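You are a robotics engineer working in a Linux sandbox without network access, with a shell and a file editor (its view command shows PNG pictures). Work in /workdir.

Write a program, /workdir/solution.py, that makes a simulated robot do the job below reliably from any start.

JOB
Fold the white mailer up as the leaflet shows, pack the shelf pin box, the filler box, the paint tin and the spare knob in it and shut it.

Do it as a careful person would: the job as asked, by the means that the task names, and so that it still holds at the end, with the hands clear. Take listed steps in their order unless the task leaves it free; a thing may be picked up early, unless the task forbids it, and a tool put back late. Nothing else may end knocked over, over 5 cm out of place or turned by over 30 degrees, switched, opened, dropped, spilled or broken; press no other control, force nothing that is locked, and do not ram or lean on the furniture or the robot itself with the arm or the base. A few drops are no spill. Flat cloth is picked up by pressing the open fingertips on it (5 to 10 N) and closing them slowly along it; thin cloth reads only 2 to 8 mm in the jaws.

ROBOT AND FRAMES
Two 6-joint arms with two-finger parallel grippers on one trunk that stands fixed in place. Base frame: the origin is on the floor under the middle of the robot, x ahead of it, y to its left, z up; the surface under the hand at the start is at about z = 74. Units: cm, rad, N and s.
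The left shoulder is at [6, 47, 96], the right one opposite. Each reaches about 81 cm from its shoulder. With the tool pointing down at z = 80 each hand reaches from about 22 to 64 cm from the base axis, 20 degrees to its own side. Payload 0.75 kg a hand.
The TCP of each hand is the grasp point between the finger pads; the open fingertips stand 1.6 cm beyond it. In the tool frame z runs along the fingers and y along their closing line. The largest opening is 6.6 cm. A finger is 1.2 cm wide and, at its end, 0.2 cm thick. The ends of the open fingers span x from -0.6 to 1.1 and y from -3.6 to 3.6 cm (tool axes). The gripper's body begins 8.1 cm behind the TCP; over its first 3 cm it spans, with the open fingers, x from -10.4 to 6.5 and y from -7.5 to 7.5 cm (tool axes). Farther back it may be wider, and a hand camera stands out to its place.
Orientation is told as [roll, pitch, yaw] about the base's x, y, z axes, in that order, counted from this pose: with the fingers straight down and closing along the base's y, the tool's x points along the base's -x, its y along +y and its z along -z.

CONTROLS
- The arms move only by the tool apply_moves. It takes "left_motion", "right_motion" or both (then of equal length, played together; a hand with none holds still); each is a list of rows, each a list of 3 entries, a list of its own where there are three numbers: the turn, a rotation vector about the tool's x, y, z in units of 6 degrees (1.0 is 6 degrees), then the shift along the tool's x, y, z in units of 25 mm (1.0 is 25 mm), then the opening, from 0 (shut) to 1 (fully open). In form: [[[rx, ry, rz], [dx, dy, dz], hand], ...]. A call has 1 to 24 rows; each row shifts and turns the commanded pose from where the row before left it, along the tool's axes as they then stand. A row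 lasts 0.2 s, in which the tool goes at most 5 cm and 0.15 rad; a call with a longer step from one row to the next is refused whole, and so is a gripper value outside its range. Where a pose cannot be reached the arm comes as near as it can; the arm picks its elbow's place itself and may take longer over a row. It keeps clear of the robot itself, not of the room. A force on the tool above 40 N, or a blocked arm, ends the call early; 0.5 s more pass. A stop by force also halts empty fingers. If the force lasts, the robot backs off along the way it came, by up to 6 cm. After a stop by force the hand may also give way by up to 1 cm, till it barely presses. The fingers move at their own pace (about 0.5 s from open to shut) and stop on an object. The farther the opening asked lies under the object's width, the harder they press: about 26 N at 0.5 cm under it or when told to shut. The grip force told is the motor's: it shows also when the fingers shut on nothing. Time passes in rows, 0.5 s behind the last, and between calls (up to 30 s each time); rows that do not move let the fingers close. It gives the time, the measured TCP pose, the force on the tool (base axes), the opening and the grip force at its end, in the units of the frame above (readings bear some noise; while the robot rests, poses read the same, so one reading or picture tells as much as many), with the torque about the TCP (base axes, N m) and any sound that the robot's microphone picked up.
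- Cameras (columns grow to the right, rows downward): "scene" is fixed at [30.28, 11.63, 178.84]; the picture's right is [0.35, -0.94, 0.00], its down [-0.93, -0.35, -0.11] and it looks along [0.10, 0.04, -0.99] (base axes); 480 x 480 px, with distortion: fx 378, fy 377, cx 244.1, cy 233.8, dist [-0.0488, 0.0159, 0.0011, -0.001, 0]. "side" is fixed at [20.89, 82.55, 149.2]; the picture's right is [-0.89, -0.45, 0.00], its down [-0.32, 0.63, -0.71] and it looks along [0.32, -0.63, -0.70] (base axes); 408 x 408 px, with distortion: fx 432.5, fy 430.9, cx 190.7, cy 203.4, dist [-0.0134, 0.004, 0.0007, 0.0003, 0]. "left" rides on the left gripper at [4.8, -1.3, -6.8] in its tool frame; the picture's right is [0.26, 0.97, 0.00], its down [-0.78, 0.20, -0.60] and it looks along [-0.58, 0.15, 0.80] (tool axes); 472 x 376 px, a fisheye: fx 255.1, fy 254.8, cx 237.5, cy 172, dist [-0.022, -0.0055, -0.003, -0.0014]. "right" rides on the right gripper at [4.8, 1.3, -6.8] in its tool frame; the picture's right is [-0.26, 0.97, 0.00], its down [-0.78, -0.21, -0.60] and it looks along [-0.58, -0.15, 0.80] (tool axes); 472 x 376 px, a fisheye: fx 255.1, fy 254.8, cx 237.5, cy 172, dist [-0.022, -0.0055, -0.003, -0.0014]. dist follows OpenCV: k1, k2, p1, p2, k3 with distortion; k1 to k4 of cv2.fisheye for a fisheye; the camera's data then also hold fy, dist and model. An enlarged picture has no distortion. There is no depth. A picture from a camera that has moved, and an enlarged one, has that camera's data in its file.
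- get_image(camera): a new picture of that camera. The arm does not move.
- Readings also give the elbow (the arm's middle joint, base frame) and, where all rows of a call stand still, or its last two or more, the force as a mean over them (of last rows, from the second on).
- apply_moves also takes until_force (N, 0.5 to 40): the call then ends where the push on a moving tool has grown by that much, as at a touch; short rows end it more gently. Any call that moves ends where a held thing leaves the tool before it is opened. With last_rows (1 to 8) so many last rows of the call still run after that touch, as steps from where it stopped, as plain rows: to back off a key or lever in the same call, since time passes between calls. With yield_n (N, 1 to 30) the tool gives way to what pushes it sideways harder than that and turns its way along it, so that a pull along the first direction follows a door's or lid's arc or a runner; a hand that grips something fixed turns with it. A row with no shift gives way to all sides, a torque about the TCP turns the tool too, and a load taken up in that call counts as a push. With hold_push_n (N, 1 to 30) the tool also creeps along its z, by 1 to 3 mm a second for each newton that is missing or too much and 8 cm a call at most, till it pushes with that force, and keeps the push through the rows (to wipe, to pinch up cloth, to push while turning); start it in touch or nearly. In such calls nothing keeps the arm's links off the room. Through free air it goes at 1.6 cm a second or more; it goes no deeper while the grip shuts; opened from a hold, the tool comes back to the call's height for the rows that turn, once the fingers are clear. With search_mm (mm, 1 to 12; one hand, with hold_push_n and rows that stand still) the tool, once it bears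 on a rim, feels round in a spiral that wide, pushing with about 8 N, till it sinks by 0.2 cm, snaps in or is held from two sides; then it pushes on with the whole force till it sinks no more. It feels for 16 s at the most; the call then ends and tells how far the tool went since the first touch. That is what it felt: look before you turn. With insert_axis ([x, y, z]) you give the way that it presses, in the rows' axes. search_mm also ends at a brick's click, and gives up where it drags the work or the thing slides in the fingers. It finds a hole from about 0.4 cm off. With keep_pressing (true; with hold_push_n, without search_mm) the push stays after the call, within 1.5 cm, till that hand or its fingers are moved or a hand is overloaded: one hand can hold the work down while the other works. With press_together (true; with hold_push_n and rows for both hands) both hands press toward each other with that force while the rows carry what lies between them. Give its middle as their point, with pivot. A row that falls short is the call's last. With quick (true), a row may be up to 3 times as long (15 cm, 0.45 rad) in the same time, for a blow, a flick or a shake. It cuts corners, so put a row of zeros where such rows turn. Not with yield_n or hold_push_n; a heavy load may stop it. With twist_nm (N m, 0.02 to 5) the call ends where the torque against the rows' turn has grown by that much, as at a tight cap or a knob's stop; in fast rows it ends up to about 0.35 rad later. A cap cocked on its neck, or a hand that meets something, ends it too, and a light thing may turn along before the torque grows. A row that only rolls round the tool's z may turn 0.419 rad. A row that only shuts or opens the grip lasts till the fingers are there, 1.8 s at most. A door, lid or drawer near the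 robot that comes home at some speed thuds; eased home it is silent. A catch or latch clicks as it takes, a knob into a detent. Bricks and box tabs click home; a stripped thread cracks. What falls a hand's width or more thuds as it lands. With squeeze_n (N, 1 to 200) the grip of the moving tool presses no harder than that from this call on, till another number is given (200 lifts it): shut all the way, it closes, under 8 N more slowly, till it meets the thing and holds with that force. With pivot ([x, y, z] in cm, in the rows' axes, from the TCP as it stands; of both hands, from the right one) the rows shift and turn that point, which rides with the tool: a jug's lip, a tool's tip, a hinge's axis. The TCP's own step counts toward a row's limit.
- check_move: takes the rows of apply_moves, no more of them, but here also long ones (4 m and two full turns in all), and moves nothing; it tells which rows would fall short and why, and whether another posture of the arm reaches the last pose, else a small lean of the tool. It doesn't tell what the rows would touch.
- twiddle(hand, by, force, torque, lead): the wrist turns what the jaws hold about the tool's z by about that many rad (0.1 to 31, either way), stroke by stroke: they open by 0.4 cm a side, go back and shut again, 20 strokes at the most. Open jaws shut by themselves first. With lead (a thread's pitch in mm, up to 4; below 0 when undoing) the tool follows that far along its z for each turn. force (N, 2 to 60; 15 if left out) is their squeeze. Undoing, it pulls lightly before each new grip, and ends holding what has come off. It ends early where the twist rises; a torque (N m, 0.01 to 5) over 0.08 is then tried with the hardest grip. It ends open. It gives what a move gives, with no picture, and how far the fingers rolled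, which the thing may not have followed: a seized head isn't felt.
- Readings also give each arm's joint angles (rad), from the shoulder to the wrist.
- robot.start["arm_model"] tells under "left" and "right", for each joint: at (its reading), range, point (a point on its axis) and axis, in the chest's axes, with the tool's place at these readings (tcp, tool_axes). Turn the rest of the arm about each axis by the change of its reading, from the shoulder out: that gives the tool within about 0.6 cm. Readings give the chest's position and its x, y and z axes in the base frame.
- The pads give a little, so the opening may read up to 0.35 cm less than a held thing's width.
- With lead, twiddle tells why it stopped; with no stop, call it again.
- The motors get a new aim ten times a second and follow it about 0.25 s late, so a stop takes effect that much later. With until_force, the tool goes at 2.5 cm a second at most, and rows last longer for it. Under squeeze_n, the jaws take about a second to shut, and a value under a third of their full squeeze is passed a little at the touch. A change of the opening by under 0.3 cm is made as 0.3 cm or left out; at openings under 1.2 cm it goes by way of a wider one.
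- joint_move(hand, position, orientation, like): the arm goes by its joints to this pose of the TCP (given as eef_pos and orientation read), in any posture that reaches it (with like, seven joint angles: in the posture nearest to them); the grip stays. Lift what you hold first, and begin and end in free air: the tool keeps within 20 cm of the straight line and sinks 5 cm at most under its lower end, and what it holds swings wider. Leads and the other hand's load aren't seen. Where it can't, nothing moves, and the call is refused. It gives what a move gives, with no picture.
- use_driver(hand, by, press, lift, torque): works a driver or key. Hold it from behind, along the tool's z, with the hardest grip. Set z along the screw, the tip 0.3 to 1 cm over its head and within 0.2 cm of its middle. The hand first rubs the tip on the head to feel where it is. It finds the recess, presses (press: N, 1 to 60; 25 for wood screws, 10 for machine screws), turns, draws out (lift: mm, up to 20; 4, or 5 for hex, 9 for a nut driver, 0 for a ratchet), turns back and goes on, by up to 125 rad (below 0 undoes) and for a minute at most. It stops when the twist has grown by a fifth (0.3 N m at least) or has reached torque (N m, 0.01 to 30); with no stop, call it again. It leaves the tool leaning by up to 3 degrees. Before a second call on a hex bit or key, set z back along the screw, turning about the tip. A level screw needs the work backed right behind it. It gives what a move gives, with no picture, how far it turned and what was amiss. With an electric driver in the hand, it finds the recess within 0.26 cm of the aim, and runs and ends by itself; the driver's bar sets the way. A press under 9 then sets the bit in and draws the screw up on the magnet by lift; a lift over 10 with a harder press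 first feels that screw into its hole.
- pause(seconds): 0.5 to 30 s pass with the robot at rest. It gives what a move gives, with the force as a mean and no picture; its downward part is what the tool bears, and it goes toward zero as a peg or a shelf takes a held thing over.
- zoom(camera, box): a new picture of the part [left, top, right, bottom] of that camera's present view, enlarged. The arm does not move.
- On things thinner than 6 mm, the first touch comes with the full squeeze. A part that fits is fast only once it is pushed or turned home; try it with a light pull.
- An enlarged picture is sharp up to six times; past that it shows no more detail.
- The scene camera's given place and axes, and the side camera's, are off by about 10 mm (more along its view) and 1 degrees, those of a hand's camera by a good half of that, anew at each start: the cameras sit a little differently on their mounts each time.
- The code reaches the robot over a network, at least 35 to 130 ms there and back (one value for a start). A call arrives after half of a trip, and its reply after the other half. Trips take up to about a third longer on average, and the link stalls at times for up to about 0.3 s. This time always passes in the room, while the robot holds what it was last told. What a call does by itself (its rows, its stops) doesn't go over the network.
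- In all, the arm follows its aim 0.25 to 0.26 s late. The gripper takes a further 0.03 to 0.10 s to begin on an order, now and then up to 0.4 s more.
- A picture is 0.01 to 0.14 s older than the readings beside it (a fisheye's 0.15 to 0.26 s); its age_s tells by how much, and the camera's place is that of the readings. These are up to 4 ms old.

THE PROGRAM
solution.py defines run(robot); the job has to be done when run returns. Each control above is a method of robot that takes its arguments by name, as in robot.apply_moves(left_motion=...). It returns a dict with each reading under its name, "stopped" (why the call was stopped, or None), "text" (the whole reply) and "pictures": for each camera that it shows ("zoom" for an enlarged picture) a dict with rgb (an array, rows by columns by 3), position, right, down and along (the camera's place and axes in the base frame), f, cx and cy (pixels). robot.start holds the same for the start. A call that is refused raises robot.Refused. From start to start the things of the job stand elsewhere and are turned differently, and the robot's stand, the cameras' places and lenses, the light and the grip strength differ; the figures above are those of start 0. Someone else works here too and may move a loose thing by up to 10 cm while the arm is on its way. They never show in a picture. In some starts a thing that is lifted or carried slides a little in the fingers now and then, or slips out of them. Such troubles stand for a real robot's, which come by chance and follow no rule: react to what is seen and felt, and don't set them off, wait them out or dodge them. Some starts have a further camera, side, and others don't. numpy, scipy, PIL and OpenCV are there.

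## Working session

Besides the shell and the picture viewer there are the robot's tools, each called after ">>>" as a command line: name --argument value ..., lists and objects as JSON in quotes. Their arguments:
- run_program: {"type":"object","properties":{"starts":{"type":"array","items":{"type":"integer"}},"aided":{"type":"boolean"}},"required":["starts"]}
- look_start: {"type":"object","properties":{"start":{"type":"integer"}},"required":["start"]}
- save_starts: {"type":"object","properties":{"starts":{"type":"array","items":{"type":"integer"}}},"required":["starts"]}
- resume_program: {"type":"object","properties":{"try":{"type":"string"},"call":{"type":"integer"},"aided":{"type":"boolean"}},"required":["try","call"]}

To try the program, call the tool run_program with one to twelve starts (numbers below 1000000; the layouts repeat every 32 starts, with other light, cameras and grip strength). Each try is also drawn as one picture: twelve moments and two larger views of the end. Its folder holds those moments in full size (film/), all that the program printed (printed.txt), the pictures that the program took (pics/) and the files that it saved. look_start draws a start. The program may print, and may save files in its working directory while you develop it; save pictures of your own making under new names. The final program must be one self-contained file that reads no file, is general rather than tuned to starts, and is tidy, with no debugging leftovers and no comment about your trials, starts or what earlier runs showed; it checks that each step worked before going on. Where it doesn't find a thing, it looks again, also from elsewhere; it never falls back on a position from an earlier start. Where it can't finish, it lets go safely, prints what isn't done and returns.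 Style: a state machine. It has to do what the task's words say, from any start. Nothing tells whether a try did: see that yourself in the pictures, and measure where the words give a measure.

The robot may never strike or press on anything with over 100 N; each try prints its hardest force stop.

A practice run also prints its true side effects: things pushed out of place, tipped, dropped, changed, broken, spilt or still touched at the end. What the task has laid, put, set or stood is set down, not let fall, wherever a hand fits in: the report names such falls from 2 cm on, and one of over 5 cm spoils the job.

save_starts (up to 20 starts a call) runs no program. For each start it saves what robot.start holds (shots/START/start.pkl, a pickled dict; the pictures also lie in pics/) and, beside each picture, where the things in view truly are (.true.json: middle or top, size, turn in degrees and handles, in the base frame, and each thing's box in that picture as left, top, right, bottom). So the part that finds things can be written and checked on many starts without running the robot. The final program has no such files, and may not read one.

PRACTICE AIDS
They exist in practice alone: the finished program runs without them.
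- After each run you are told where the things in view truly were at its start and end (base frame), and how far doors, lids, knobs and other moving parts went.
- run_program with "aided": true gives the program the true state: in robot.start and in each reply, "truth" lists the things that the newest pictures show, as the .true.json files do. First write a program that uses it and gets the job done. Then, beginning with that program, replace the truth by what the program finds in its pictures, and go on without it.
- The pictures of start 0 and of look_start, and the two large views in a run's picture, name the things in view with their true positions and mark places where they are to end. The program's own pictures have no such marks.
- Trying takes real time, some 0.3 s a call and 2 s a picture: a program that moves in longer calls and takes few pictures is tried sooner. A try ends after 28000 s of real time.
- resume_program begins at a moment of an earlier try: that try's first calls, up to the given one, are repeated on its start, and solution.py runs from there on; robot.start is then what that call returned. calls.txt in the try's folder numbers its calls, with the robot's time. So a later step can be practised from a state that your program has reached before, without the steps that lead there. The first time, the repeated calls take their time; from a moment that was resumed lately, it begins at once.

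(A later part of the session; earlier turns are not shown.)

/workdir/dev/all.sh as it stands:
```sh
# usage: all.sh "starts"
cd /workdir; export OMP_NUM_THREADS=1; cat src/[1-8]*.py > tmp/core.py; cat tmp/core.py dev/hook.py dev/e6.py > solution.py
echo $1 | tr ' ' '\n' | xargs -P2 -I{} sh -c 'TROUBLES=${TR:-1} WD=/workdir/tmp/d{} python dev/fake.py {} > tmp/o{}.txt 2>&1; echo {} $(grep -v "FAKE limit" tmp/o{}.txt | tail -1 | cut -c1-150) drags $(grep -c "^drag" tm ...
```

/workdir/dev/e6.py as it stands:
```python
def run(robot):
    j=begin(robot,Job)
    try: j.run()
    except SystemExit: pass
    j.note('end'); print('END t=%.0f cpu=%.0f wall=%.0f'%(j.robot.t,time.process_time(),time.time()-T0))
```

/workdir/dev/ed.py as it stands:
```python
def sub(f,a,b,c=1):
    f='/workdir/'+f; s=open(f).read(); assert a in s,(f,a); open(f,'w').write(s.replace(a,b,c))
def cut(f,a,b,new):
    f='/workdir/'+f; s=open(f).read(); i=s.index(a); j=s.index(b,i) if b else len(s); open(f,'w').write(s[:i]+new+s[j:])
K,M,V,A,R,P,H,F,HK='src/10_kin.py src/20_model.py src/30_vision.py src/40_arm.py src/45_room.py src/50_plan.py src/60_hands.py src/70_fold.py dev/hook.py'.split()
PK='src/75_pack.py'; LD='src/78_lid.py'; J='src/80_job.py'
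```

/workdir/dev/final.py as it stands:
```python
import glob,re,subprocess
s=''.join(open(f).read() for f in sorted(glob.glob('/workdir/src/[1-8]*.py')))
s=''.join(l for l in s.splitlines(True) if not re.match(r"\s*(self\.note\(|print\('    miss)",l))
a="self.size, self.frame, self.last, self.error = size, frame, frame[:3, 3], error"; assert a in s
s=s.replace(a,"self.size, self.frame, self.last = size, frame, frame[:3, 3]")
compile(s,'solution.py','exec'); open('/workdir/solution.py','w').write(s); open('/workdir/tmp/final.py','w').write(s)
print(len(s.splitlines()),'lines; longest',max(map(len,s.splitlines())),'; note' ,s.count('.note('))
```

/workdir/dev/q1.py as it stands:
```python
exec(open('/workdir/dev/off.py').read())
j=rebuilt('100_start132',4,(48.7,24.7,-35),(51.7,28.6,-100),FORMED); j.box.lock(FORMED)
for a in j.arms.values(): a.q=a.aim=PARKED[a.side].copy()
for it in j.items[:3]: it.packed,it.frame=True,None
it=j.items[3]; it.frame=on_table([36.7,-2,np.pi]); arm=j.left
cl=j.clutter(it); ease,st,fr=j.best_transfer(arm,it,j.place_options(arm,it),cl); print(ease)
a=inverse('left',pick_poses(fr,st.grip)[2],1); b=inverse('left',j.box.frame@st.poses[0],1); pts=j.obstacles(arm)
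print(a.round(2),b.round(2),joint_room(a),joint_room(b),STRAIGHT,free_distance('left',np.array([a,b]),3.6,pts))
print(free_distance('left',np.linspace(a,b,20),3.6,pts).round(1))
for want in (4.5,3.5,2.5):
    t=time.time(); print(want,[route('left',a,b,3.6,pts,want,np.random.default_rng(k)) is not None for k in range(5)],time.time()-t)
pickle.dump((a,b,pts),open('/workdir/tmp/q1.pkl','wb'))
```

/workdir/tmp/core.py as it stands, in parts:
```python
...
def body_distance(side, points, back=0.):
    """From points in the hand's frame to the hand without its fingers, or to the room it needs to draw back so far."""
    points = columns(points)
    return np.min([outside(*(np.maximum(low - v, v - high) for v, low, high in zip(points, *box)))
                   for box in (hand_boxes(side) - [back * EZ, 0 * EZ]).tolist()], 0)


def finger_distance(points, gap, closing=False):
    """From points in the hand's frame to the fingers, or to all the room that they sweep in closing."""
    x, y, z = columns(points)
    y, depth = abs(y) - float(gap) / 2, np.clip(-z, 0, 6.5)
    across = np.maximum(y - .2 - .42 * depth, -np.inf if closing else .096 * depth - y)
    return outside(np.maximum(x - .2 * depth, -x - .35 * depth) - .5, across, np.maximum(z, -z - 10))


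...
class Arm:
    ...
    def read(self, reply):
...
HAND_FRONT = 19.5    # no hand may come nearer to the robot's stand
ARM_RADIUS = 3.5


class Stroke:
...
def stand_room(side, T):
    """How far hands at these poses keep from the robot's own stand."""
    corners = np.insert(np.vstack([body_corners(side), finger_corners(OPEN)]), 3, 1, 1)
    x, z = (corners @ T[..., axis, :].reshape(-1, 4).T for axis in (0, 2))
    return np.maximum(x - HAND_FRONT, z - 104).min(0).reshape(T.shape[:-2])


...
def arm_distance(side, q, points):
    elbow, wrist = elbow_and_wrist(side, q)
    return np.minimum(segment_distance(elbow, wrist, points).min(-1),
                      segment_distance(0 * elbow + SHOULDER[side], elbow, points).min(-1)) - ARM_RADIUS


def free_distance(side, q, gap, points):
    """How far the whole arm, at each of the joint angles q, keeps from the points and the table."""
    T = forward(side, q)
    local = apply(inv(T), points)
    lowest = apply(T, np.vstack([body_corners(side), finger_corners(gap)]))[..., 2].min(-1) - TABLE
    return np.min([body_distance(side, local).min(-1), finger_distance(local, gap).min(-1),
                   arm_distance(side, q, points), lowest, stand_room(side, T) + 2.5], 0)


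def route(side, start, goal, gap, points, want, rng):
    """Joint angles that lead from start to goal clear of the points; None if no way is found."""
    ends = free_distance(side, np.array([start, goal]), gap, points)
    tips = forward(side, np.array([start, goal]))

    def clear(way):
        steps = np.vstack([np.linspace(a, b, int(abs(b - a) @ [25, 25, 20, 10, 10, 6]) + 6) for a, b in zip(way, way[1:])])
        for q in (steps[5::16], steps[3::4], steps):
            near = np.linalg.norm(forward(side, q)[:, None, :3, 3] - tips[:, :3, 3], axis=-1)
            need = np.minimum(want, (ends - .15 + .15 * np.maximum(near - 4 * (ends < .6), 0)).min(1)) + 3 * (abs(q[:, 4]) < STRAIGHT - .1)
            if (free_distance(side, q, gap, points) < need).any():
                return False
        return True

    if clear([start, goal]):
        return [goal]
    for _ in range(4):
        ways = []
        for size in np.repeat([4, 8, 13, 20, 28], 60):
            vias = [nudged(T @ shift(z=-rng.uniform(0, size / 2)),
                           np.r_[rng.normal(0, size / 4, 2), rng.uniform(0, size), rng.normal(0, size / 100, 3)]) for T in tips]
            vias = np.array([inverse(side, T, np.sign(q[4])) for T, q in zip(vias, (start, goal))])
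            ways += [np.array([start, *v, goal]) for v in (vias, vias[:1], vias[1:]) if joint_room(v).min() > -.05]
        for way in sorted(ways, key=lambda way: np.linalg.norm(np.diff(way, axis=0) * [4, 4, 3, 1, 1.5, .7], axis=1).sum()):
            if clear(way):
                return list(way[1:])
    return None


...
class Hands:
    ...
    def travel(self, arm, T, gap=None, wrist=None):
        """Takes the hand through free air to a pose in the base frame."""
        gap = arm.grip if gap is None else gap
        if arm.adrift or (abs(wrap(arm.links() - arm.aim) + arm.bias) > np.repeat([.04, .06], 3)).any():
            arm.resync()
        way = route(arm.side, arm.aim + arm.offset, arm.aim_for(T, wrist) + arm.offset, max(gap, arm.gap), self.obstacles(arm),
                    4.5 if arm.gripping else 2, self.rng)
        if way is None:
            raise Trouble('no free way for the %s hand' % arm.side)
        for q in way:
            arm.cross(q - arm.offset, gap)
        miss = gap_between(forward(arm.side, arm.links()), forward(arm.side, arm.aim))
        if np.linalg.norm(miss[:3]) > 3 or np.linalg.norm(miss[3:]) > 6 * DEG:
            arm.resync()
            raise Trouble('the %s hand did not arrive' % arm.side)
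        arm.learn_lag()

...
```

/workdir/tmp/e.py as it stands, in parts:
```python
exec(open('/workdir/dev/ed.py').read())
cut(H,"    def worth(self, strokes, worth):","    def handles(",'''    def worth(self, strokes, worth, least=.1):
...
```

View /workdir/tmp/pk.png

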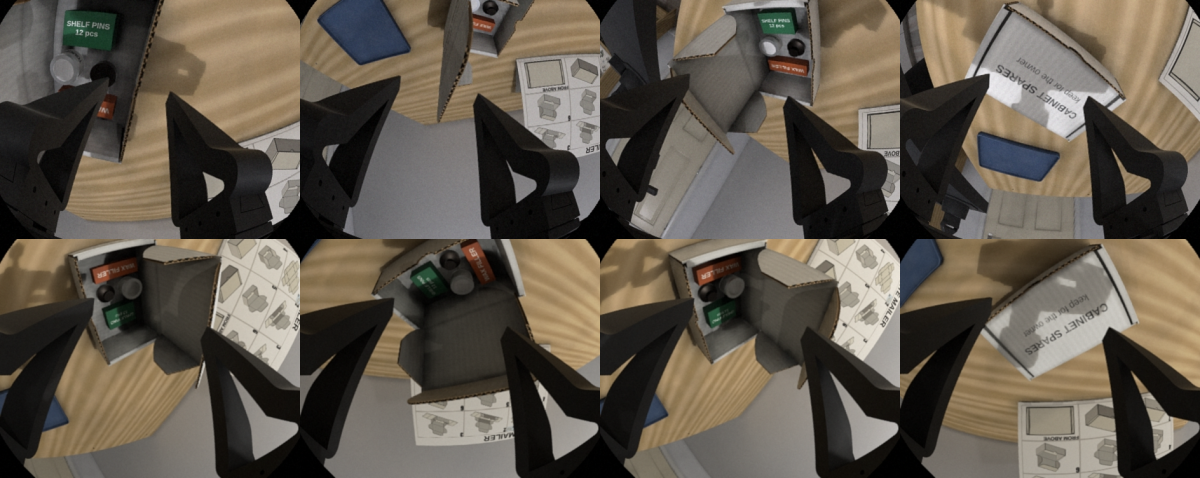

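```bash
cd /workdir && python - <<'EOF'
exec(open('/workdir/dev/ed.py').read())
sub(P,"""ARM_RADIUS = 3.5
""","""ARM_RADIUS = 3.5
LOAD = 2.5           # how far a carried thing may stand out from the fingers
""")
sub(P,"def free_distance(side, q, gap, points):","def free_distance(side, q, gap, points, load=0.):")
sub(P,"""    return np.min([body_distance(side, local).min(-1), finger_distance(local, gap).min(-1),
                   arm_distance(side, q, points), lowest, stand_room(side, T) + 2.5], 0)""",
"""    return np.min([body_distance(side, local).min(-1), finger_distance(local, gap).min(-1) - load,
                   arm_distance(side, q, points), lowest - load, stand_room(side, T) + 2.5], 0)""")
sub(P,"def route(side, start, goal, gap, points, want, rng):","def route(side, start, goal, gap, points, load, rng):")
sub(P,"np.array([start, goal]), gap, points)","np.array([start, goal]), gap, points, load)")
sub(P,"def clear(way):","def clear(way, want):")
sub(P,"free_distance(side, q, gap, points) < need","free_distance(side, q, gap, points, load) < need")
sub(P,"""    if clear([start, goal]):
        return [goal]
    for _ in range(4):""","""    if clear([start, goal], 2):
        return [goal]
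    for want in (2, 2, 2, 1.6, 1.2):""")
sub(P,"            if clear(way):","            if clear(way, want):")
sub(H,"4.5 if arm.gripping else 2, self.rng)","LOAD * arm.gripping, self.rng)")
EOF
cat src/[1-8]*.py > tmp/core.py; sed -i 's/for want in (4.5,3.5,2.5)/for want in (2.5,)/; s/range(5)/range(20)/' dev/q1.py; OMP_NUM_THREADS=1 python dev/q1.py | tail -1; grep -h "no free way" runs/0[6-9]*/log.txt runs/0[6-9]*/printed.txt runs/100*/printed.txt | sort | uniq -c; grep -B6 -A8 "no free way" runs/095_start131/log.txt | cut -c1-150
```

```text
2.5 [True, True, True, True, True, True, True, True, True, True, True, True, True, True, True, True, True, True, True, True] 19.550200939178467
     10 Trouble while packing the things: no free way for the left hand
      5 Trouble while turning the ears in: no free way for the left hand
STATE turn_ears t=390 n=218 cpu=25 wall=470
drag by front to [  44.   28. -110.]
 stroke front {} w1 m0.44
  look225l  0.71/61 est [37.4 24. ] 89  TRUE [37.8, 23.7, 74.1] 89 F=72 B=72 feR=88 beR=93
  look233l  0.73/70 est [44.1 27.9] -110  TRUE [44.0, 27.3, 74.1] -110 F=70 B=72 feR=88 beR=93
 stroke back ear L {'beL': 88, 'B': 69} w-1 m0.16
Trouble while turning the ears in: no free way for the left hand
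   at travel < reach < reach_ < sweep < turn_ears < step Trouble
  trouble@234 gap 3.97 Fz -4 TRUE [44.0, 27.3, 74.1] -110 F=70 B=72 feR=88 beR=93
STATE turn_ears t=425 n=234 cpu=31 wall=509
  look240l  0.66/174 est [43.8 28.1] -109  TRUE [44.0, 27.3, 74.1] -110 F=70 B=72 feR=88 beR=93
 stroke back ear L {'beL': 88, 'B': 69} w-1 m0.16
  look249r  0.70/156 est [43.6 27.6] -110  TRUE [44.0, 27.3, 74.1] -110 F=70? B=72? feR=88 beR=93
  held@252 gap 6.59 Fz 23 TRUE [44.0, 27.5, 74.1] -110 F=70? B=72? feR=88 beR=93
  look254l  0.80/36 est [43.6 27.5] -110  TRUE [44.0, 27.5, 74.2] -110 F=70? B=72? feR=88 beR=93
```

```bash
cd /workdir && cat dev/fz.sh; nproc; sed -n 1,60p dev/fake.py | cut -c1-200
```

```text
# usage: fz.sh FROM TO | fz.sh "list"
cd /workdir; export OMP_NUM_THREADS=1; cat src/[1-8]*.py > tmp/core.py; cat tmp/core.py dev/hook.py dev/e6.py > tmp/fuzzed.py
(if [ -n "$2" ]; then seq $1 $2; else echo $1 | tr ' ' '\n'; fi) | xargs -P2 -I{} sh -c 'SOL=/workdir/tmp/fuzzed.py FUZZ={} TROUBLES=${TR:-8} WD=/workdir/tmp/d{} python dev/fake.py $(({}%32)) > tmp/o{}.txt 2>&1; if grep -q "Giving\|Trouble.*: [^m]" tmp/d{}/log.txt || ! grep -q "FAKE ok" tmp/o{}.txt; then echo {} $(grep -v "FAKE limit\|FAKE ok" tmp/o{}.txt | tail -1 | cut -c1-150) drags $(grep -c "^drag" tmp/d{}/log.txt) $(grep -h "Troub\|Giving\|END" tmp/d{}/log.txt | grep -v moved | sed "s/Trouble while//; s/Not done.*//" | uniq -c | cut -c1-110); else rm -r tmp/d{} tmp/o{}.txt; fi'
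echo done
2
"""kinematic stand-in, only to catch python errors before a real try"""
import sys,pickle,json,runpy,os,numpy as np
sys.path.insert(0,'/workdir/dev')
import lib0 as L
class Fake:
    class Refused(Exception): pass
    fake=True; pried=22
    def __init__(s,n):
        s.start=pickle.load(open(f'/workdir/shots/{n}/start.pkl','rb')); T={}
        for c in ('scene','side','left','right'):
            for t in json.load(open(f'/workdir/shots/{n}/pics/000_{c}.true.json'))['things']: T[t['name']]=t
        t=T['white mailer']; s.home=np.array([*t['centre'][:2],t['yaw']*L.D])
        for t in T.values():
            if 'now' in t: t['now']=json.loads(os.environ.get('NOW','{}')).get(t['name'][13:],0)
            if t['name']=='white mailer' and 'AT' in os.environ: a=json.loads(os.environ['AT']); t['centre']=a[:2]+[74.1]; t['yaw']=a[2]
        s.start['truth']=list(T.values()); s.st=dict(s.start); s.st['pictures']={}
        s.p={h:np.array(s.start[h+'_eef_pos']) for h in('left','right')}; s.R={h:L.rpy(s.start[h+'_orientation']) for h in s.p}; s.n=0
    def out(s):
        s.n+=1
        for h in s.p:
            s.st[h+'_eef_pos']=list(s.p[h]); s.st[h+'_orientation']=list(L.to_rpy(s.R[h])); q=L.ik(h,s.p[h],s.R[h])
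            if q is None: print('FAKE unreachable',h,s.p[h])
            elif s.st[h+'_joint angles'][5]>0 and (q[4]>2.19 or q[4]<.08 or abs(q[3])>3.05 or abs(q[5])>3.05 or q[2]>3.1): print('FAKE limit',h,q)
        return dict(s.st)
    def apply_moves(s,**k):
        for h in s.p:
            rows=k.get(h+'_motion') or []
            assert len(rows)<=24
            for r,d,g in rows:
                assert np.linalg.norm(d)<=2 and np.linalg.norm(r)*6*L.D<=.15 and 0<=g<=1,(r,d,g)
                s.p[h]=s.p[h]+s.R[h]@d*2.5; s.R[h]=s.R[h]@L.rv(np.array(r)*6*L.D); s.st[h+'_opening']=max(.2,g*6.59); s.st['time']+=.2
        return s.out()
    def joint_move(s,hand,position,orientation,like=None): s.st[hand+'_joint angles']=like; s.st['stopped']=None; s.p[hand]=np.array(position); s.R[hand]=L.rpy(orientation); return s.out()
    def check_move(s,**k): return {"text":"ok","stopped":None}
    def pause(s,seconds): return s.out()
    def get_image(s,camera): return {'pictures':{camera:s.start['pictures'][camera]},'stopped':None}
    def zoom(s,camera,box): return {'pictures':{'zoom':s.start['pictures'][camera]},'stopped':None}
if 'COV' in os.environ:
    import atexit; HIT=set(); m=sys.monitoring; m.use_tool_id(1,'c')
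    def hit(code,line):
        if code.co_filename.endswith('fuzzed.py'): HIT.add(line)
        return m.DISABLE
    m.register_callback(1,m.events.LINE,hit); m.set_events(1,m.events.LINE); atexit.register(lambda:open('/workdir/tmp/cov.txt','a').write(' '.join(map(str,HIT))+'\n'))
os.makedirs(os.environ.get('WD','/workdir/tmp'),exist_ok=True); os.chdir(os.environ.get('WD','/workdir/tmp')); f=Fake(int(sys.argv[1])); runpy.run_path(os.environ.get('SOL','/workdir/solution.py'))['r
```

```bash
cd /workdir && export OMP_NUM_THREADS=1; sh dev/all.sh "4 9" | tail -3; python dev/final.py; (nohup sh dev/fz.sh 800 899 > tmp/fz800.txt 2>&1 &); sleep 2
```

```text
4 FAKE ok 477 calls 621.4000000000043 drags 7 END t=621 cpu=27 wall=27
9 FAKE ok 528 calls 732.4000000000295 drags 9 END t=732 cpu=31 wall=31
2623 lines; longest 148 ; note 0
```

>>> run_program --starts '[144,145,146,147,148,149,150,151,152,153,154,164]'

```text
start 144: the program ran to its end; ended at 1273 s after 666 calls; force stops 0; side effects: none; picture: runs/101_start144/film.png
truly, at the start (base frame, cm): white mailer middle [39.1, 18.8, 74.1], turned -100.0 degrees; shelf pin box middle [37.2, -7.9, 75.4], turned -5.0 degrees; white mailer inside top [39.5, 18.8, 74.3], turned -100.0 degrees; filler box middle [44.7, -9.9, 75.3], turned 78.0 degrees; paint tin middle [35.8, -17.4, 75.5], turned -9.0 degrees; spare knob middle [43.1, -19.0, 75.5], turned -9.0 degrees; shallow blue tray middle [40.2, -13.2, 74.7], turned -9.0 degrees; white mailer right front ear middle [29.3, 9.5, 74.1], turned to -0.0 degrees (shut 90.0, open 0.0); white mailer front wall middle [30.9, 20.2, 74.1], turned to 0.0 degrees (shut 90.0, open 0.0); white mailer right outer wall middle [37.2, 7.2, 74.1],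 turned to -0.0 degrees (shut 90.0, open 0.0); white mailer right inner wall middle [36.1, 0.9, 74.1], turned to 0.0 degrees (shut 90.0, open 0.0); white mailer right wall top middle [36.6, 4.0, 74.1], turned to 0.0 degrees (shut 90.0, open 0.0); white mailer right back ear middle [45.4, 6.8, 74.1], turned to 0.0 degrees (shut 90.0, open 0.0); white mailer back wall middle [47.3, 17.4, 74.1], turned to -0.0 degrees (shut 90.0, open 0.0); white mailer left front ear middle [32.8, 30.9, 74.1], turned to -0.0 degrees (shut 90.0, open 0.0); white mailer left outer wall middle [41.0, 30.4, 74.1], turned to -0.0 degrees (shut 90.0, open 0.0)
truly, at the end (base frame, cm): white mailer middle [44.5, 14.1, 74.1], turned 136.0 degrees; shelf pin box middle [42.2, 17.0, 75.3], turned -132.0 degrees; white mailer inside top [44.2, 13.8, 74.3], turned 136.0 degrees; filler box middle [47.8, 11.2, 75.2], turned 46.0 degrees; paint tin middle [43.2, 11.9, 75.4], turned 83.0 degrees; spare knob middle [46.6, 15.1, 75.4], turned 80.0 degrees; white mailer right wall top middle [38.4, 20.0, 79.9], turned to 92.8 degrees (shut 90.0, open 0.0); white mailer right front ear middle [40.5, 22.2, 76.9], turned to 89.5 degrees (shut 90.0, open 0.0); white mailer right outer wall middle [38.1, 20.2, 77.1], turned to 89.5 degrees (shut 90.0, open 0.0); white mailer right lid wing middle [39.0, 19.3, 77.6], turned to 94.1 degrees (shut 90.0, open 0.0); white mailer right inner wall middle [38.6, 19.7, 77.1], turned to 86.5 degrees (shut 90.0, open 0.0); white mailer right back ear middle [36.3, 17.9, 76.9], turned to 89.5 degrees (shut 90.0, open 0.0); shallow blue tray middle [40.3, -13.1, 74.7], turned -8.0 degrees; white mailer front wall middle [48.3, 18.0, 77.0], turned to 89.2 degrees (shut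 90.0, open 0.0); white mailer tuck flap middle [48.1, 17.7, 76.9], turned to 88.3 degrees (shut 90.0, open 0.0); white mailer lid middle [44.5, 14.0, 79.7], turned to 91.3 degrees (shut 90.0, open 0.0)
truly, parts that move: white mailer right front ear turns from 90 (shut) to 0 (open) degrees: -0 at the start, -6.8 to 156 on the way, 89.5 at the end; white mailer front wall turns from 90 (shut) to 0 (open) degrees: 0 at the start, 0 to 138.4 on the way, 89.2 at the end; white mailer right outer wall turns from 90 (shut) to 0 (open) degrees: -0 at the start, -0.1 to 90.5 on the way, 89.5 at the end; white mailer right inner wall turns from 90 (shut) to 0 (open) degrees: 0 at the start, 0 to 110.6 on the way, 86.5 at the end; white mailer right wall top turns from 90 (shut) to 0 (open) degrees: 0 at the start, -0.1 to 99.3 on the way, 92.8 at the end; white mailer right back ear turns from 90 (shut) to 0 (open) degrees: 0 at the start, -1.4 to 155.5 on the way, 89.5 at the end; white mailer back wall turns from 90 (shut) to 0 (open) degrees: -0 at the start, -0.3 to 137.9 on the way, 91.3 at the end; white mailer left front ear turns from 90 (shut) to 0 (open) degrees: -0 at the start, -4.6 to 153 on the way, 89.5 at the end
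Trouble while packing the things: stopped in row 4 (right hand): the held thing left the tool; the commanded pose is now the measured one
Trouble while folding the tuck flap: the mailer is not where it was expected
The mailer is folded, packed and shut.

start 145: the program ran to its end; ended at 1366 s after 688 calls; force stops 0; side effects: none; picture: runs/101_start145/film.png
truly, at the start (base frame, cm): white mailer middle [39.3, 21.0, 74.1], turned 21.0 degrees; shelf pin box middle [41.7, -19.8, 75.4], turned -107.0 degrees; white mailer inside top [39.1, 21.4, 74.3], turned 21.0 degrees; filler box middle [38.2, -26.7, 75.3], turned -24.0 degrees; paint tin middle [32.7, -16.3, 75.5], turned -111.0 degrees; spare knob middle [29.7, -23.2, 75.5], turned -111.0 degrees; white mailer left front ear middle [32.0, 9.5, 74.1], turned to -0.0 degrees (shut 90.0, open 0.0); white mailer left outer wall middle [28.3, 16.8, 74.1], turned to -0.0 degrees (shut 90.0, open 0.0); white mailer left wall top middle [25.3, 15.7, 74.1], turned to -0.0 degrees (shut 90.0, open 0.0); white mailer front wall middle [42.2, 13.3, 74.1], turned to 0.0 degrees (shut 90.0, open 0.0); white mailer left inner wall middle [22.3, 14.5, 74.1], turned to -0.0 degrees (shut 90.0, open 0.0); white mailer left back ear middle [26.2, 24.8, 74.1], turned to 0.0 degrees (shut 90.0, open 0.0); shallow blue tray middle [35.9, -21.5, 74.7], turned -111.0 degrees; white mailer back wall middle [36.3, 28.8, 74.1], turned to -0.0 degrees (shut 90.0, open 0.0); white mailer right front ear middle [52.3, 17.2, 74.1], turned to -0.0 degrees (shut 90.0, open 0.0); white mailer right outer wall middle [50.3, 25.2, 74.1], turned to -0.0 degrees (shut 90.0, open 0.0)
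truly, at the end (base frame, cm): white mailer middle [46.0, 14.4, 74.1], turned -54.0 degrees; shelf pin box middle [48.0, 11.9, 75.3], turned -142.0 degrees; white mailer inside top [46.3, 14.6, 74.3], turned -54.0 degrees; filler box middle [43.3, 18.8, 75.2], turned -144.0 degrees; paint tin middle [47.6, 17.0, 75.4], turned 27.0 degrees; spare knob middle [44.7, 14.5, 75.4], turned 36.0 degrees; white mailer left wall top middle [41.0, 21.3, 79.9], turned to 94.0 degrees (shut 90.0, open 0.0); white mailer left back ear middle [43.4, 23.0, 76.9], turned to 89.5 degrees (shut 90.0, open 0.0); shallow blue tray middle [36.1, -21.3, 74.7], turned -112.0 degrees; white mailer left outer wall middle [40.8, 21.5, 77.1], turned to 89.5 degrees (shut 90.0, open 0.0); white mailer left lid wing middle [41.6, 20.6, 77.6], turned to 92.7 degrees (shut 90.0, open 0.0); white mailer left inner wall middle [41.2, 21.0, 77.1], turned to 85.3 degrees (shut 90.0, open 0.0); white mailer left front ear middle [38.5, 19.5, 76.9], turned to 89.5 degrees (shut 90.0, open 0.0); white mailer lid middle [46.0, 14.4, 79.7], turned to 91.2 degrees (shut 90.0, open 0.0); white mailer back wall middle [50.3, 17.5, 77.1], turned to 91.2 degrees (shut 90.0, open 0.0)
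truly, parts that move: white mailer left front ear turns from 90 (shut) to 0 (open) degrees: -0 at the start, -13 to 153.8 on the way, 89.5 at the end; white mailer left outer wall turns from 90 (shut) to 0 (open) degrees: -0 at the start, -0.1 to 90.4 on the way, 89.5 at the end; white mailer left wall top turns from 90 (shut) to 0 (open) degrees: -0 at the start, -0.1 to 99 on the way, 94 at the end; white mailer front wall turns from 90 (shut) to 0 (open) degrees: 0 at the start, 0 to 141.1 on the way, 89.2 at the end; white mailer left inner wall turns from 90 (shut) to 0 (open) degrees: -0 at the start, -0 to 100.2 on the way, 85.3 at the end; white mailer left back ear turns from 90 (shut) to 0 (open) degrees: 0 at the start, -1.4 to 152.3 on the way, 89.5 at the end; white mailer back wall turns from 90 (shut) to 0 (open) degrees: -0 at the start, -0.3 to 138.6 on the way, 91.2 at the end; white mailer right front ear turns from 90 (shut) to 0 (open) degrees: -0 at the start, -12.1 to 156.1 on the way, 89.5 at the end
Trouble while packing the things: the shelf pin box is not between the fingers
Trouble while folding the lid's wings: the mailer is not where it was expected
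The mailer is folded, packed and shut.

start 146: the program ran to its end; ended at 1299 s after 690 calls; force stops 0; side effects: none; picture: runs/101_start146/film.png
truly, at the start (base frame, cm): white mailer middle [42.7, 36.2, 74.1], turned -117.0 degrees; shelf pin box middle [41.2, 2.0, 75.4], turned 15.0 degrees; white mailer inside top [43.1, 36.0, 74.3], turned -117.0 degrees; filler box middle [48.9, 2.7, 75.3], turned 98.0 degrees; paint tin middle [43.0, -7.4, 75.5], turned 11.0 degrees; spare knob middle [50.5, -6.4, 75.5], turned 11.0 degrees; white mailer right front ear middle [30.5, 30.3, 74.1], turned to -0.0 degrees (shut 90.0, open 0.0); white mailer right outer wall middle [37.3, 25.7, 74.1], turned to -0.0 degrees (shut 90.0, open 0.0); white mailer right wall top middle [35.8, 22.9, 74.1], turned to 0.0 degrees (shut 90.0, open 0.0); white mailer front wall middle [35.4, 40.0, 74.1], turned to 0.0 degrees (shut 90.0, open 0.0); white mailer right inner wall middle [34.3, 20.0, 74.1], turned to 0.0 degrees (shut 90.0, open 0.0); white mailer right back ear middle [45.0, 22.8, 74.1], turned to 0.0 degrees (shut 90.0, open 0.0); shallow blue tray middle [45.8, -2.0, 74.7], turned 11.0 degrees; white mailer back wall middle [50.1, 32.3, 74.1], turned to -0.0 degrees (shut 90.0, open 0.0); white mailer left front ear middle [40.5, 49.6, 74.1], turned to -0.0 degrees (shut 90.0, open 0.0); white mailer right lid wing middle [52.8, 19.8, 74.1], turned to 0.0 degrees (shut 90.0, open 0.0)
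truly, at the end (base frame, cm): white mailer middle [46.7, 22.0, 74.1], turned -22.0 degrees; shelf pin box middle [49.6, 20.2, 75.3], turned 68.0 degrees; white mailer inside top [46.9, 22.4, 74.3], turned -22.0 degrees; paint tin middle [47.3, 24.5, 75.4], turned 142.0 degrees; spare knob middle [45.0, 21.1, 75.4], turned -123.0 degrees; white mailer left wall top middle [38.8, 25.2, 79.9], turned to 93.2 degrees (shut 90.0, open 0.0); white mailer left back ear middle [40.0, 28.0, 76.9], turned to 89.5 degrees (shut 90.0, open 0.0); white mailer left lid wing middle [39.7, 25.0, 77.6], turned to 92.2 degrees (shut 90.0, open 0.0); white mailer left outer wall middle [38.5, 25.4, 77.1], turned to 89.5 degrees (shut 90.0, open 0.0); white mailer left inner wall middle [39.2, 25.1, 77.1], turned to 86.0 degrees (shut 90.0, open 0.0); white mailer back wall middle [48.7, 27.0, 77.1], turned to 91.3 degrees (shut 90.0, open 0.0); white mailer lid middle [46.7, 22.1, 79.7], turned to 91.2 degrees (shut 90.0, open 0.0); white mailer left front ear middle [37.7, 22.4, 76.9], turned to 89.5 degrees (shut 90.0, open 0.0); white mailer right wall top middle [54.6, 18.8, 79.9], turned to 94.0 degrees (shut 90.0, open 0.0); white mailer tuck flap middle [44.8, 17.3, 76.9], turned to 88.4 degrees (shut 90.0, open 0.0); white mailer front wall middle [44.7, 17.0, 77.0], turned to 89.1 degrees (shut 90.0, open 0.0)
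truly, parts that move: white mailer right front ear turns from 90 (shut) to 0 (open) degrees: -0 at the start, -8.1 to 152.6 on the way, 89.5 at the end; white mailer right outer wall turns from 90 (shut) to 0 (open) degrees: -0 at the start, -0.1 to 90.5 on the way, 89.5 at the end; white mailer right wall top turns from 90 (shut) to 0 (open) degrees: 0 at the start, -0.2 to 99.3 on the way, 94 at the end; white mailer front wall turns from 90 (shut) to 0 (open) degrees: 0 at the start, 0 to 139.1 on the way, 89.1 at the end; white mailer right inner wall turns from 90 (shut) to 0 (open) degrees: 0 at the start, -0.2 to 108 on the way, 85.3 at the end; white mailer right back ear turns from 90 (shut) to 0 (open) degrees: 0 at the start, -4.6 to 155.9 on the way, 89.5 at the end; white mailer back wall turns from 90 (shut) to 0 (open) degrees: -0 at the start, -0.1 to 137.9 on the way, 91.3 at the end; white mailer left front ear turns from 90 (shut) to 0 (open) degrees: -0 at the start, -6.9 to 153.5 on the way, 89.5 at the end
The mailer is folded, packed and shut.

start 147: the program ran to its end; ended at 1309 s after 675 calls; force stops 0; side effects: none; picture: runs/101_start147/film.png
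truly, at the start (base frame, cm): white mailer middle [30.8, 18.2, 74.1], turned -98.0 degrees; shelf pin box middle [25.0, -10.2, 75.4], turned 6.0 degrees; white mailer inside top [31.2, 18.1, 74.3], turned -98.0 degrees; filler box middle [32.7, -10.7, 75.3], turned 89.0 degrees; paint tin middle [25.4, -19.8, 75.5], turned 2.0 degrees; spare knob middle [32.9, -19.9, 75.5], turned 2.0 degrees; shallow blue tray middle [28.9, -14.8, 74.7], turned 2.0 degrees; white mailer right inner wall middle [28.4, 0.2, 74.1], turned to 0.0 degrees (shut 90.0, open 0.0); white mailer right wall top middle [28.8, 3.3, 74.1], turned to 0.0 degrees (shut 90.0, open 0.0); white mailer back wall middle [39.1, 17.1, 74.1], turned to -0.0 degrees (shut 90.0, open 0.0); white mailer right back ear middle [37.4, 6.3, 74.1], turned to 0.0 degrees (shut 90.0, open 0.0); white mailer right outer wall middle [29.2, 6.5, 74.1], turned to -0.0 degrees (shut 90.0, open 0.0); white mailer front wall middle [22.6, 19.3, 74.1], turned to 0.0 degrees (shut 90.0, open 0.0); white mailer right front ear middle [21.3, 8.5, 74.1], turned to -0.0 degrees (shut 90.0, open 0.0); white mailer right lid wing middle [45.8, 6.2, 74.1], turned to 0.0 degrees (shut 90.0, open 0.0); white mailer lid middle [47.1, 16.0, 74.1], turned to -0.0 degrees (shut 90.0, open 0.0)
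truly, at the end (base frame, cm): white mailer middle [45.5, 22.3, 74.2], turned -38.0 degrees; shelf pin box middle [48.5, 19.8, 75.8], turned 52.0 degrees; white mailer inside top [45.8, 22.6, 74.3], turned -38.0 degrees; filler box middle [42.4, 25.3, 75.2], turned -129.0 degrees; paint tin middle [47.0, 24.8, 75.4], turned 84.0 degrees; spare knob middle [45.9, 21.1, 75.4], turned 101.0 degrees; white mailer left wall top middle [38.9, 27.6, 79.9], turned to 93.1 degrees (shut 90.0, open 0.0); white mailer left back ear middle [40.7, 29.9, 76.9], turned to 89.5 degrees (shut 90.0, open 0.0); white mailer left lid wing middle [39.5, 27.1, 77.6], turned to 90.3 degrees (shut 90.0, open 0.0); white mailer left outer wall middle [38.6, 27.8, 77.1], turned to 89.5 degrees (shut 90.0, open 0.0); white mailer left inner wall middle [39.2, 27.3, 77.1], turned to 86.2 degrees (shut 90.0, open 0.0); white mailer left front ear middle [37.0, 25.1, 76.9], turned to 89.5 degrees (shut 90.0, open 0.0); white mailer lid middle [45.6, 22.3, 79.7], turned to 91.2 degrees (shut 90.0, open 0.0); white mailer back wall middle [48.9, 26.4, 77.1], turned to 91.3 degrees (shut 90.0, open 0.0); white mailer tuck flap middle [42.3, 18.2, 77.0], turned to 88.4 degrees (shut 90.0, open 0.0); shallow blue tray middle [28.9, -15.2, 74.7], turned 4.0 degrees
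truly, parts that move: white mailer right inner wall turns from 90 (shut) to 0 (open) degrees: 0 at the start, -0.2 to 100.9 on the way, 85.4 at the end; white mailer right wall top turns from 90 (shut) to 0 (open) degrees: 0 at the start, -0.1 to 99.6 on the way, 95 at the end; white mailer back wall turns from 90 (shut) to 0 (open) degrees: -0 at the start, -0.3 to 138 on the way, 91.3 at the end; white mailer right back ear turns from 90 (shut) to 0 (open) degrees: 0 at the start, -1.4 to 154.5 on the way, 89.5 at the end; white mailer right outer wall turns from 90 (shut) to 0 (open) degrees: -0 at the start, -0.9 to 90.4 on the way, 89.6 at the end; white mailer front wall turns from 90 (shut) to 0 (open) degrees: 0 at the start, -0.1 to 139.8 on the way, 89.2 at the end; white mailer right front ear turns from 90 (shut) to 0 (open) degrees: -0 at the start, -8.5 to 151.9 on the way, 89.5 at the end; white mailer right lid wing turns from 90 (shut) to 0 (open) degrees: 0 at the start, -0.1 to 161.5 on the way, 94.4 at the end
The mailer is folded, packed and shut.

start 148: the program ran to its end; ended at 1319 s after 719 calls; force stops 0; side effects: none; picture: runs/101_start148/film.png
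truly, at the start (base frame, cm): white mailer middle [45.7, 27.2, 74.1], turned -71.0 degrees; shelf pin box middle [40.0, -13.8, 75.4], turned 101.0 degrees; white mailer inside top [46.1, 27.3, 74.3], turned -71.0 degrees; filler box middle [39.8, -6.0, 75.3], turned -176.0 degrees; paint tin middle [49.5, -12.6, 75.5], turned 97.0 degrees; spare knob middle [48.9, -5.1, 75.5], turned 97.0 degrees; shallow blue tray middle [44.2, -9.5, 74.7], turned 97.0 degrees; white mailer front wall middle [37.9, 24.4, 74.1], turned to 0.0 degrees (shut 90.0, open 0.0); white mailer right front ear middle [41.6, 14.2, 74.1], turned to -0.0 degrees (shut 90.0, open 0.0); white mailer left front ear middle [34.4, 34.7, 74.1], turned to -0.0 degrees (shut 90.0, open 0.0); white mailer right outer wall middle [49.6, 16.1, 74.1], turned to -0.0 degrees (shut 90.0, open 0.0); white mailer right wall top middle [50.6, 13.0, 74.1], turned to 0.0 degrees (shut 90.0, open 0.0); white mailer left outer wall middle [41.9, 38.3, 74.1], turned to -0.0 degrees (shut 90.0, open 0.0); white mailer right inner wall middle [51.7, 10.0, 74.1], turned to 0.0 degrees (shut 90.0, open 0.0); white mailer back wall middle [53.6, 29.9, 74.1], turned to -0.0 degrees (shut 90.0, open 0.0); white mailer left wall top middle [40.8, 41.3, 74.1], turned to 0.0 degrees (shut 90.0, open 0.0)
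truly, at the end (base frame, cm): white mailer middle [44.8, 14.2, 74.1], turned 136.0 degrees; shelf pin box middle [42.7, 17.1, 75.3], turned 47.0 degrees; white mailer inside top [44.6, 14.0, 74.3], turned 136.0 degrees; filler box middle [48.3, 11.2, 75.2], turned -135.0 degrees; paint tin middle [43.6, 11.9, 75.4], turned 110.0 degrees; spare knob middle [46.9, 14.7, 75.4], turned 97.0 degrees; white mailer right wall top middle [38.8, 20.2, 79.9], turned to 94.2 degrees (shut 90.0, open 0.0); white mailer right front ear middle [40.9, 22.4, 76.9], turned to 89.5 degrees (shut 90.0, open 0.0); white mailer right outer wall middle [38.5, 20.4, 77.1], turned to 89.5 degrees (shut 90.0, open 0.0); white mailer right lid wing middle [39.4, 19.5, 77.6], turned to 93.3 degrees (shut 90.0, open 0.0); white mailer right inner wall middle [39.0, 19.9, 77.1], turned to 85.1 degrees (shut 90.0, open 0.0); white mailer right back ear middle [36.7, 18.1, 76.9], turned to 89.5 degrees (shut 90.0, open 0.0); white mailer front wall middle [48.6, 18.1, 77.0], turned to 89.2 degrees (shut 90.0, open 0.0); white mailer tuck flap middle [48.4, 17.9, 77.0], turned to 88.4 degrees (shut 90.0, open 0.0); white mailer lid middle [44.8, 14.2, 79.7], turned to 91.2 degrees (shut 90.0, open 0.0)
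truly, parts that move: white mailer front wall turns from 90 (shut) to 0 (open) degrees: 0 at the start, 0 to 137.9 on the way, 89.2 at the end; white mailer right front ear turns from 90 (shut) to 0 (open) degrees: -0 at the start, -5.7 to 154.3 on the way, 89.5 at the end; white mailer left front ear turns from 90 (shut) to 0 (open) degrees: -0 at the start, -4.6 to 150.5 on the way, 89.5 at the end; white mailer right outer wall turns from 90 (shut) to 0 (open) degrees: -0 at the start, -0 to 90.5 on the way, 89.5 at the end; white mailer right wall top turns from 90 (shut) to 0 (open) degrees: 0 at the start, -0.1 to 99.2 on the way, 94.2 at the end; white mailer left outer wall turns from 90 (shut) to 0 (open) degrees: -0 at the start, -0 to 90.4 on the way, 89.5 at the end; white mailer right inner wall turns from 90 (shut) to 0 (open) degrees: 0 at the start, -0.1 to 110.5 on the way, 85.1 at the end; white mailer back wall turns from 90 (shut) to 0 (open) degrees: -0 at the start, -0.1 to 137.4 on the way, 91.2 at the end
Trouble while turning the ears in: the mailer is not where it was expected
Trouble while folding the tuck flap: the mailer is not where it was expected
The mailer is folded, packed and shut.

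start 149: the program ran to its end; ended at 1208 s after 640 calls; force stops 0; side effects: none; picture: runs/101_start149/film.png
truly, at the start (base frame, cm): white mailer middle [44.6, 22.9, 74.1], turned -69.0 degrees; shelf pin box middle [42.1, -17.6, 75.4], turned 28.0 degrees; white mailer inside top [45.0, 23.0, 74.3], turned -69.0 degrees; filler box middle [49.4, -15.2, 75.3], turned 111.0 degrees; paint tin middle [46.0, -26.4, 75.5], turned 24.0 degrees; spare knob middle [53.0, -23.7, 75.5], turned 24.0 degrees; white mailer front wall middle [36.8, 20.0, 74.1], turned to 0.0 degrees (shut 90.0, open 0.0); white mailer right front ear middle [40.8, 9.8, 74.1], turned to -0.0 degrees (shut 90.0, open 0.0); shallow blue tray middle [47.4, -20.5, 74.7], turned 24.0 degrees; white mailer right outer wall middle [48.7, 11.9, 74.1], turned to -0.0 degrees (shut 90.0, open 0.0); white mailer left front ear middle [33.1, 30.2, 74.1], turned to -0.0 degrees (shut 90.0, open 0.0); white mailer right wall top middle [49.9, 8.8, 74.1], turned to 0.0 degrees (shut 90.0, open 0.0); white mailer right inner wall middle [51.0, 5.9, 74.1], turned to 0.0 degrees (shut 90.0, open 0.0); white mailer left outer wall middle [40.4, 33.9, 74.1], turned to -0.0 degrees (shut 90.0, open 0.0); white mailer back wall middle [52.4, 25.8, 74.1], turned to -0.0 degrees (shut 90.0, open 0.0); white mailer right back ear middle [56.0, 15.6, 74.1], turned to 0.0 degrees (shut 90.0, open 0.0)
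truly, at the end (base frame, cm): white mailer middle [45.6, 15.2, 74.1], turned 137.0 degrees; shelf pin box middle [43.3, 17.6, 75.3], turned 48.0 degrees; white mailer inside top [45.4, 14.9, 74.3], turned 137.0 degrees; filler box middle [48.7, 12.0, 75.2], turned -133.0 degrees; paint tin middle [44.1, 13.0, 75.4], turned 161.0 degrees; spare knob middle [47.3, 15.3, 75.4], turned 20.0 degrees; white mailer right wall top middle [39.4, 21.0, 79.9], turned to 93.9 degrees (shut 90.0, open 0.0); white mailer right front ear middle [41.5, 23.2, 76.9], turned to 89.5 degrees (shut 90.0, open 0.0); shallow blue tray middle [48.3, -20.8, 74.7], turned 24.0 degrees; white mailer right outer wall middle [39.2, 21.3, 77.1], turned to 89.5 degrees (shut 90.0, open 0.0); white mailer right lid wing middle [40.0, 20.4, 77.6], turned to 89.7 degrees (shut 90.0, open 0.0); white mailer right inner wall middle [39.7, 20.8, 77.1], turned to 85.4 degrees (shut 90.0, open 0.0); white mailer right back ear middle [37.4, 18.8, 76.9], turned to 89.5 degrees (shut 90.0, open 0.0); white mailer front wall middle [49.4, 19.1, 77.0], turned to 89.3 degrees (shut 90.0, open 0.0); white mailer tuck flap middle [49.2, 18.9, 77.0], turned to 88.4 degrees (shut 90.0, open 0.0); white mailer lid middle [45.6, 15.2, 79.7], turned to 91.2 degrees (shut 90.0, open 0.0)
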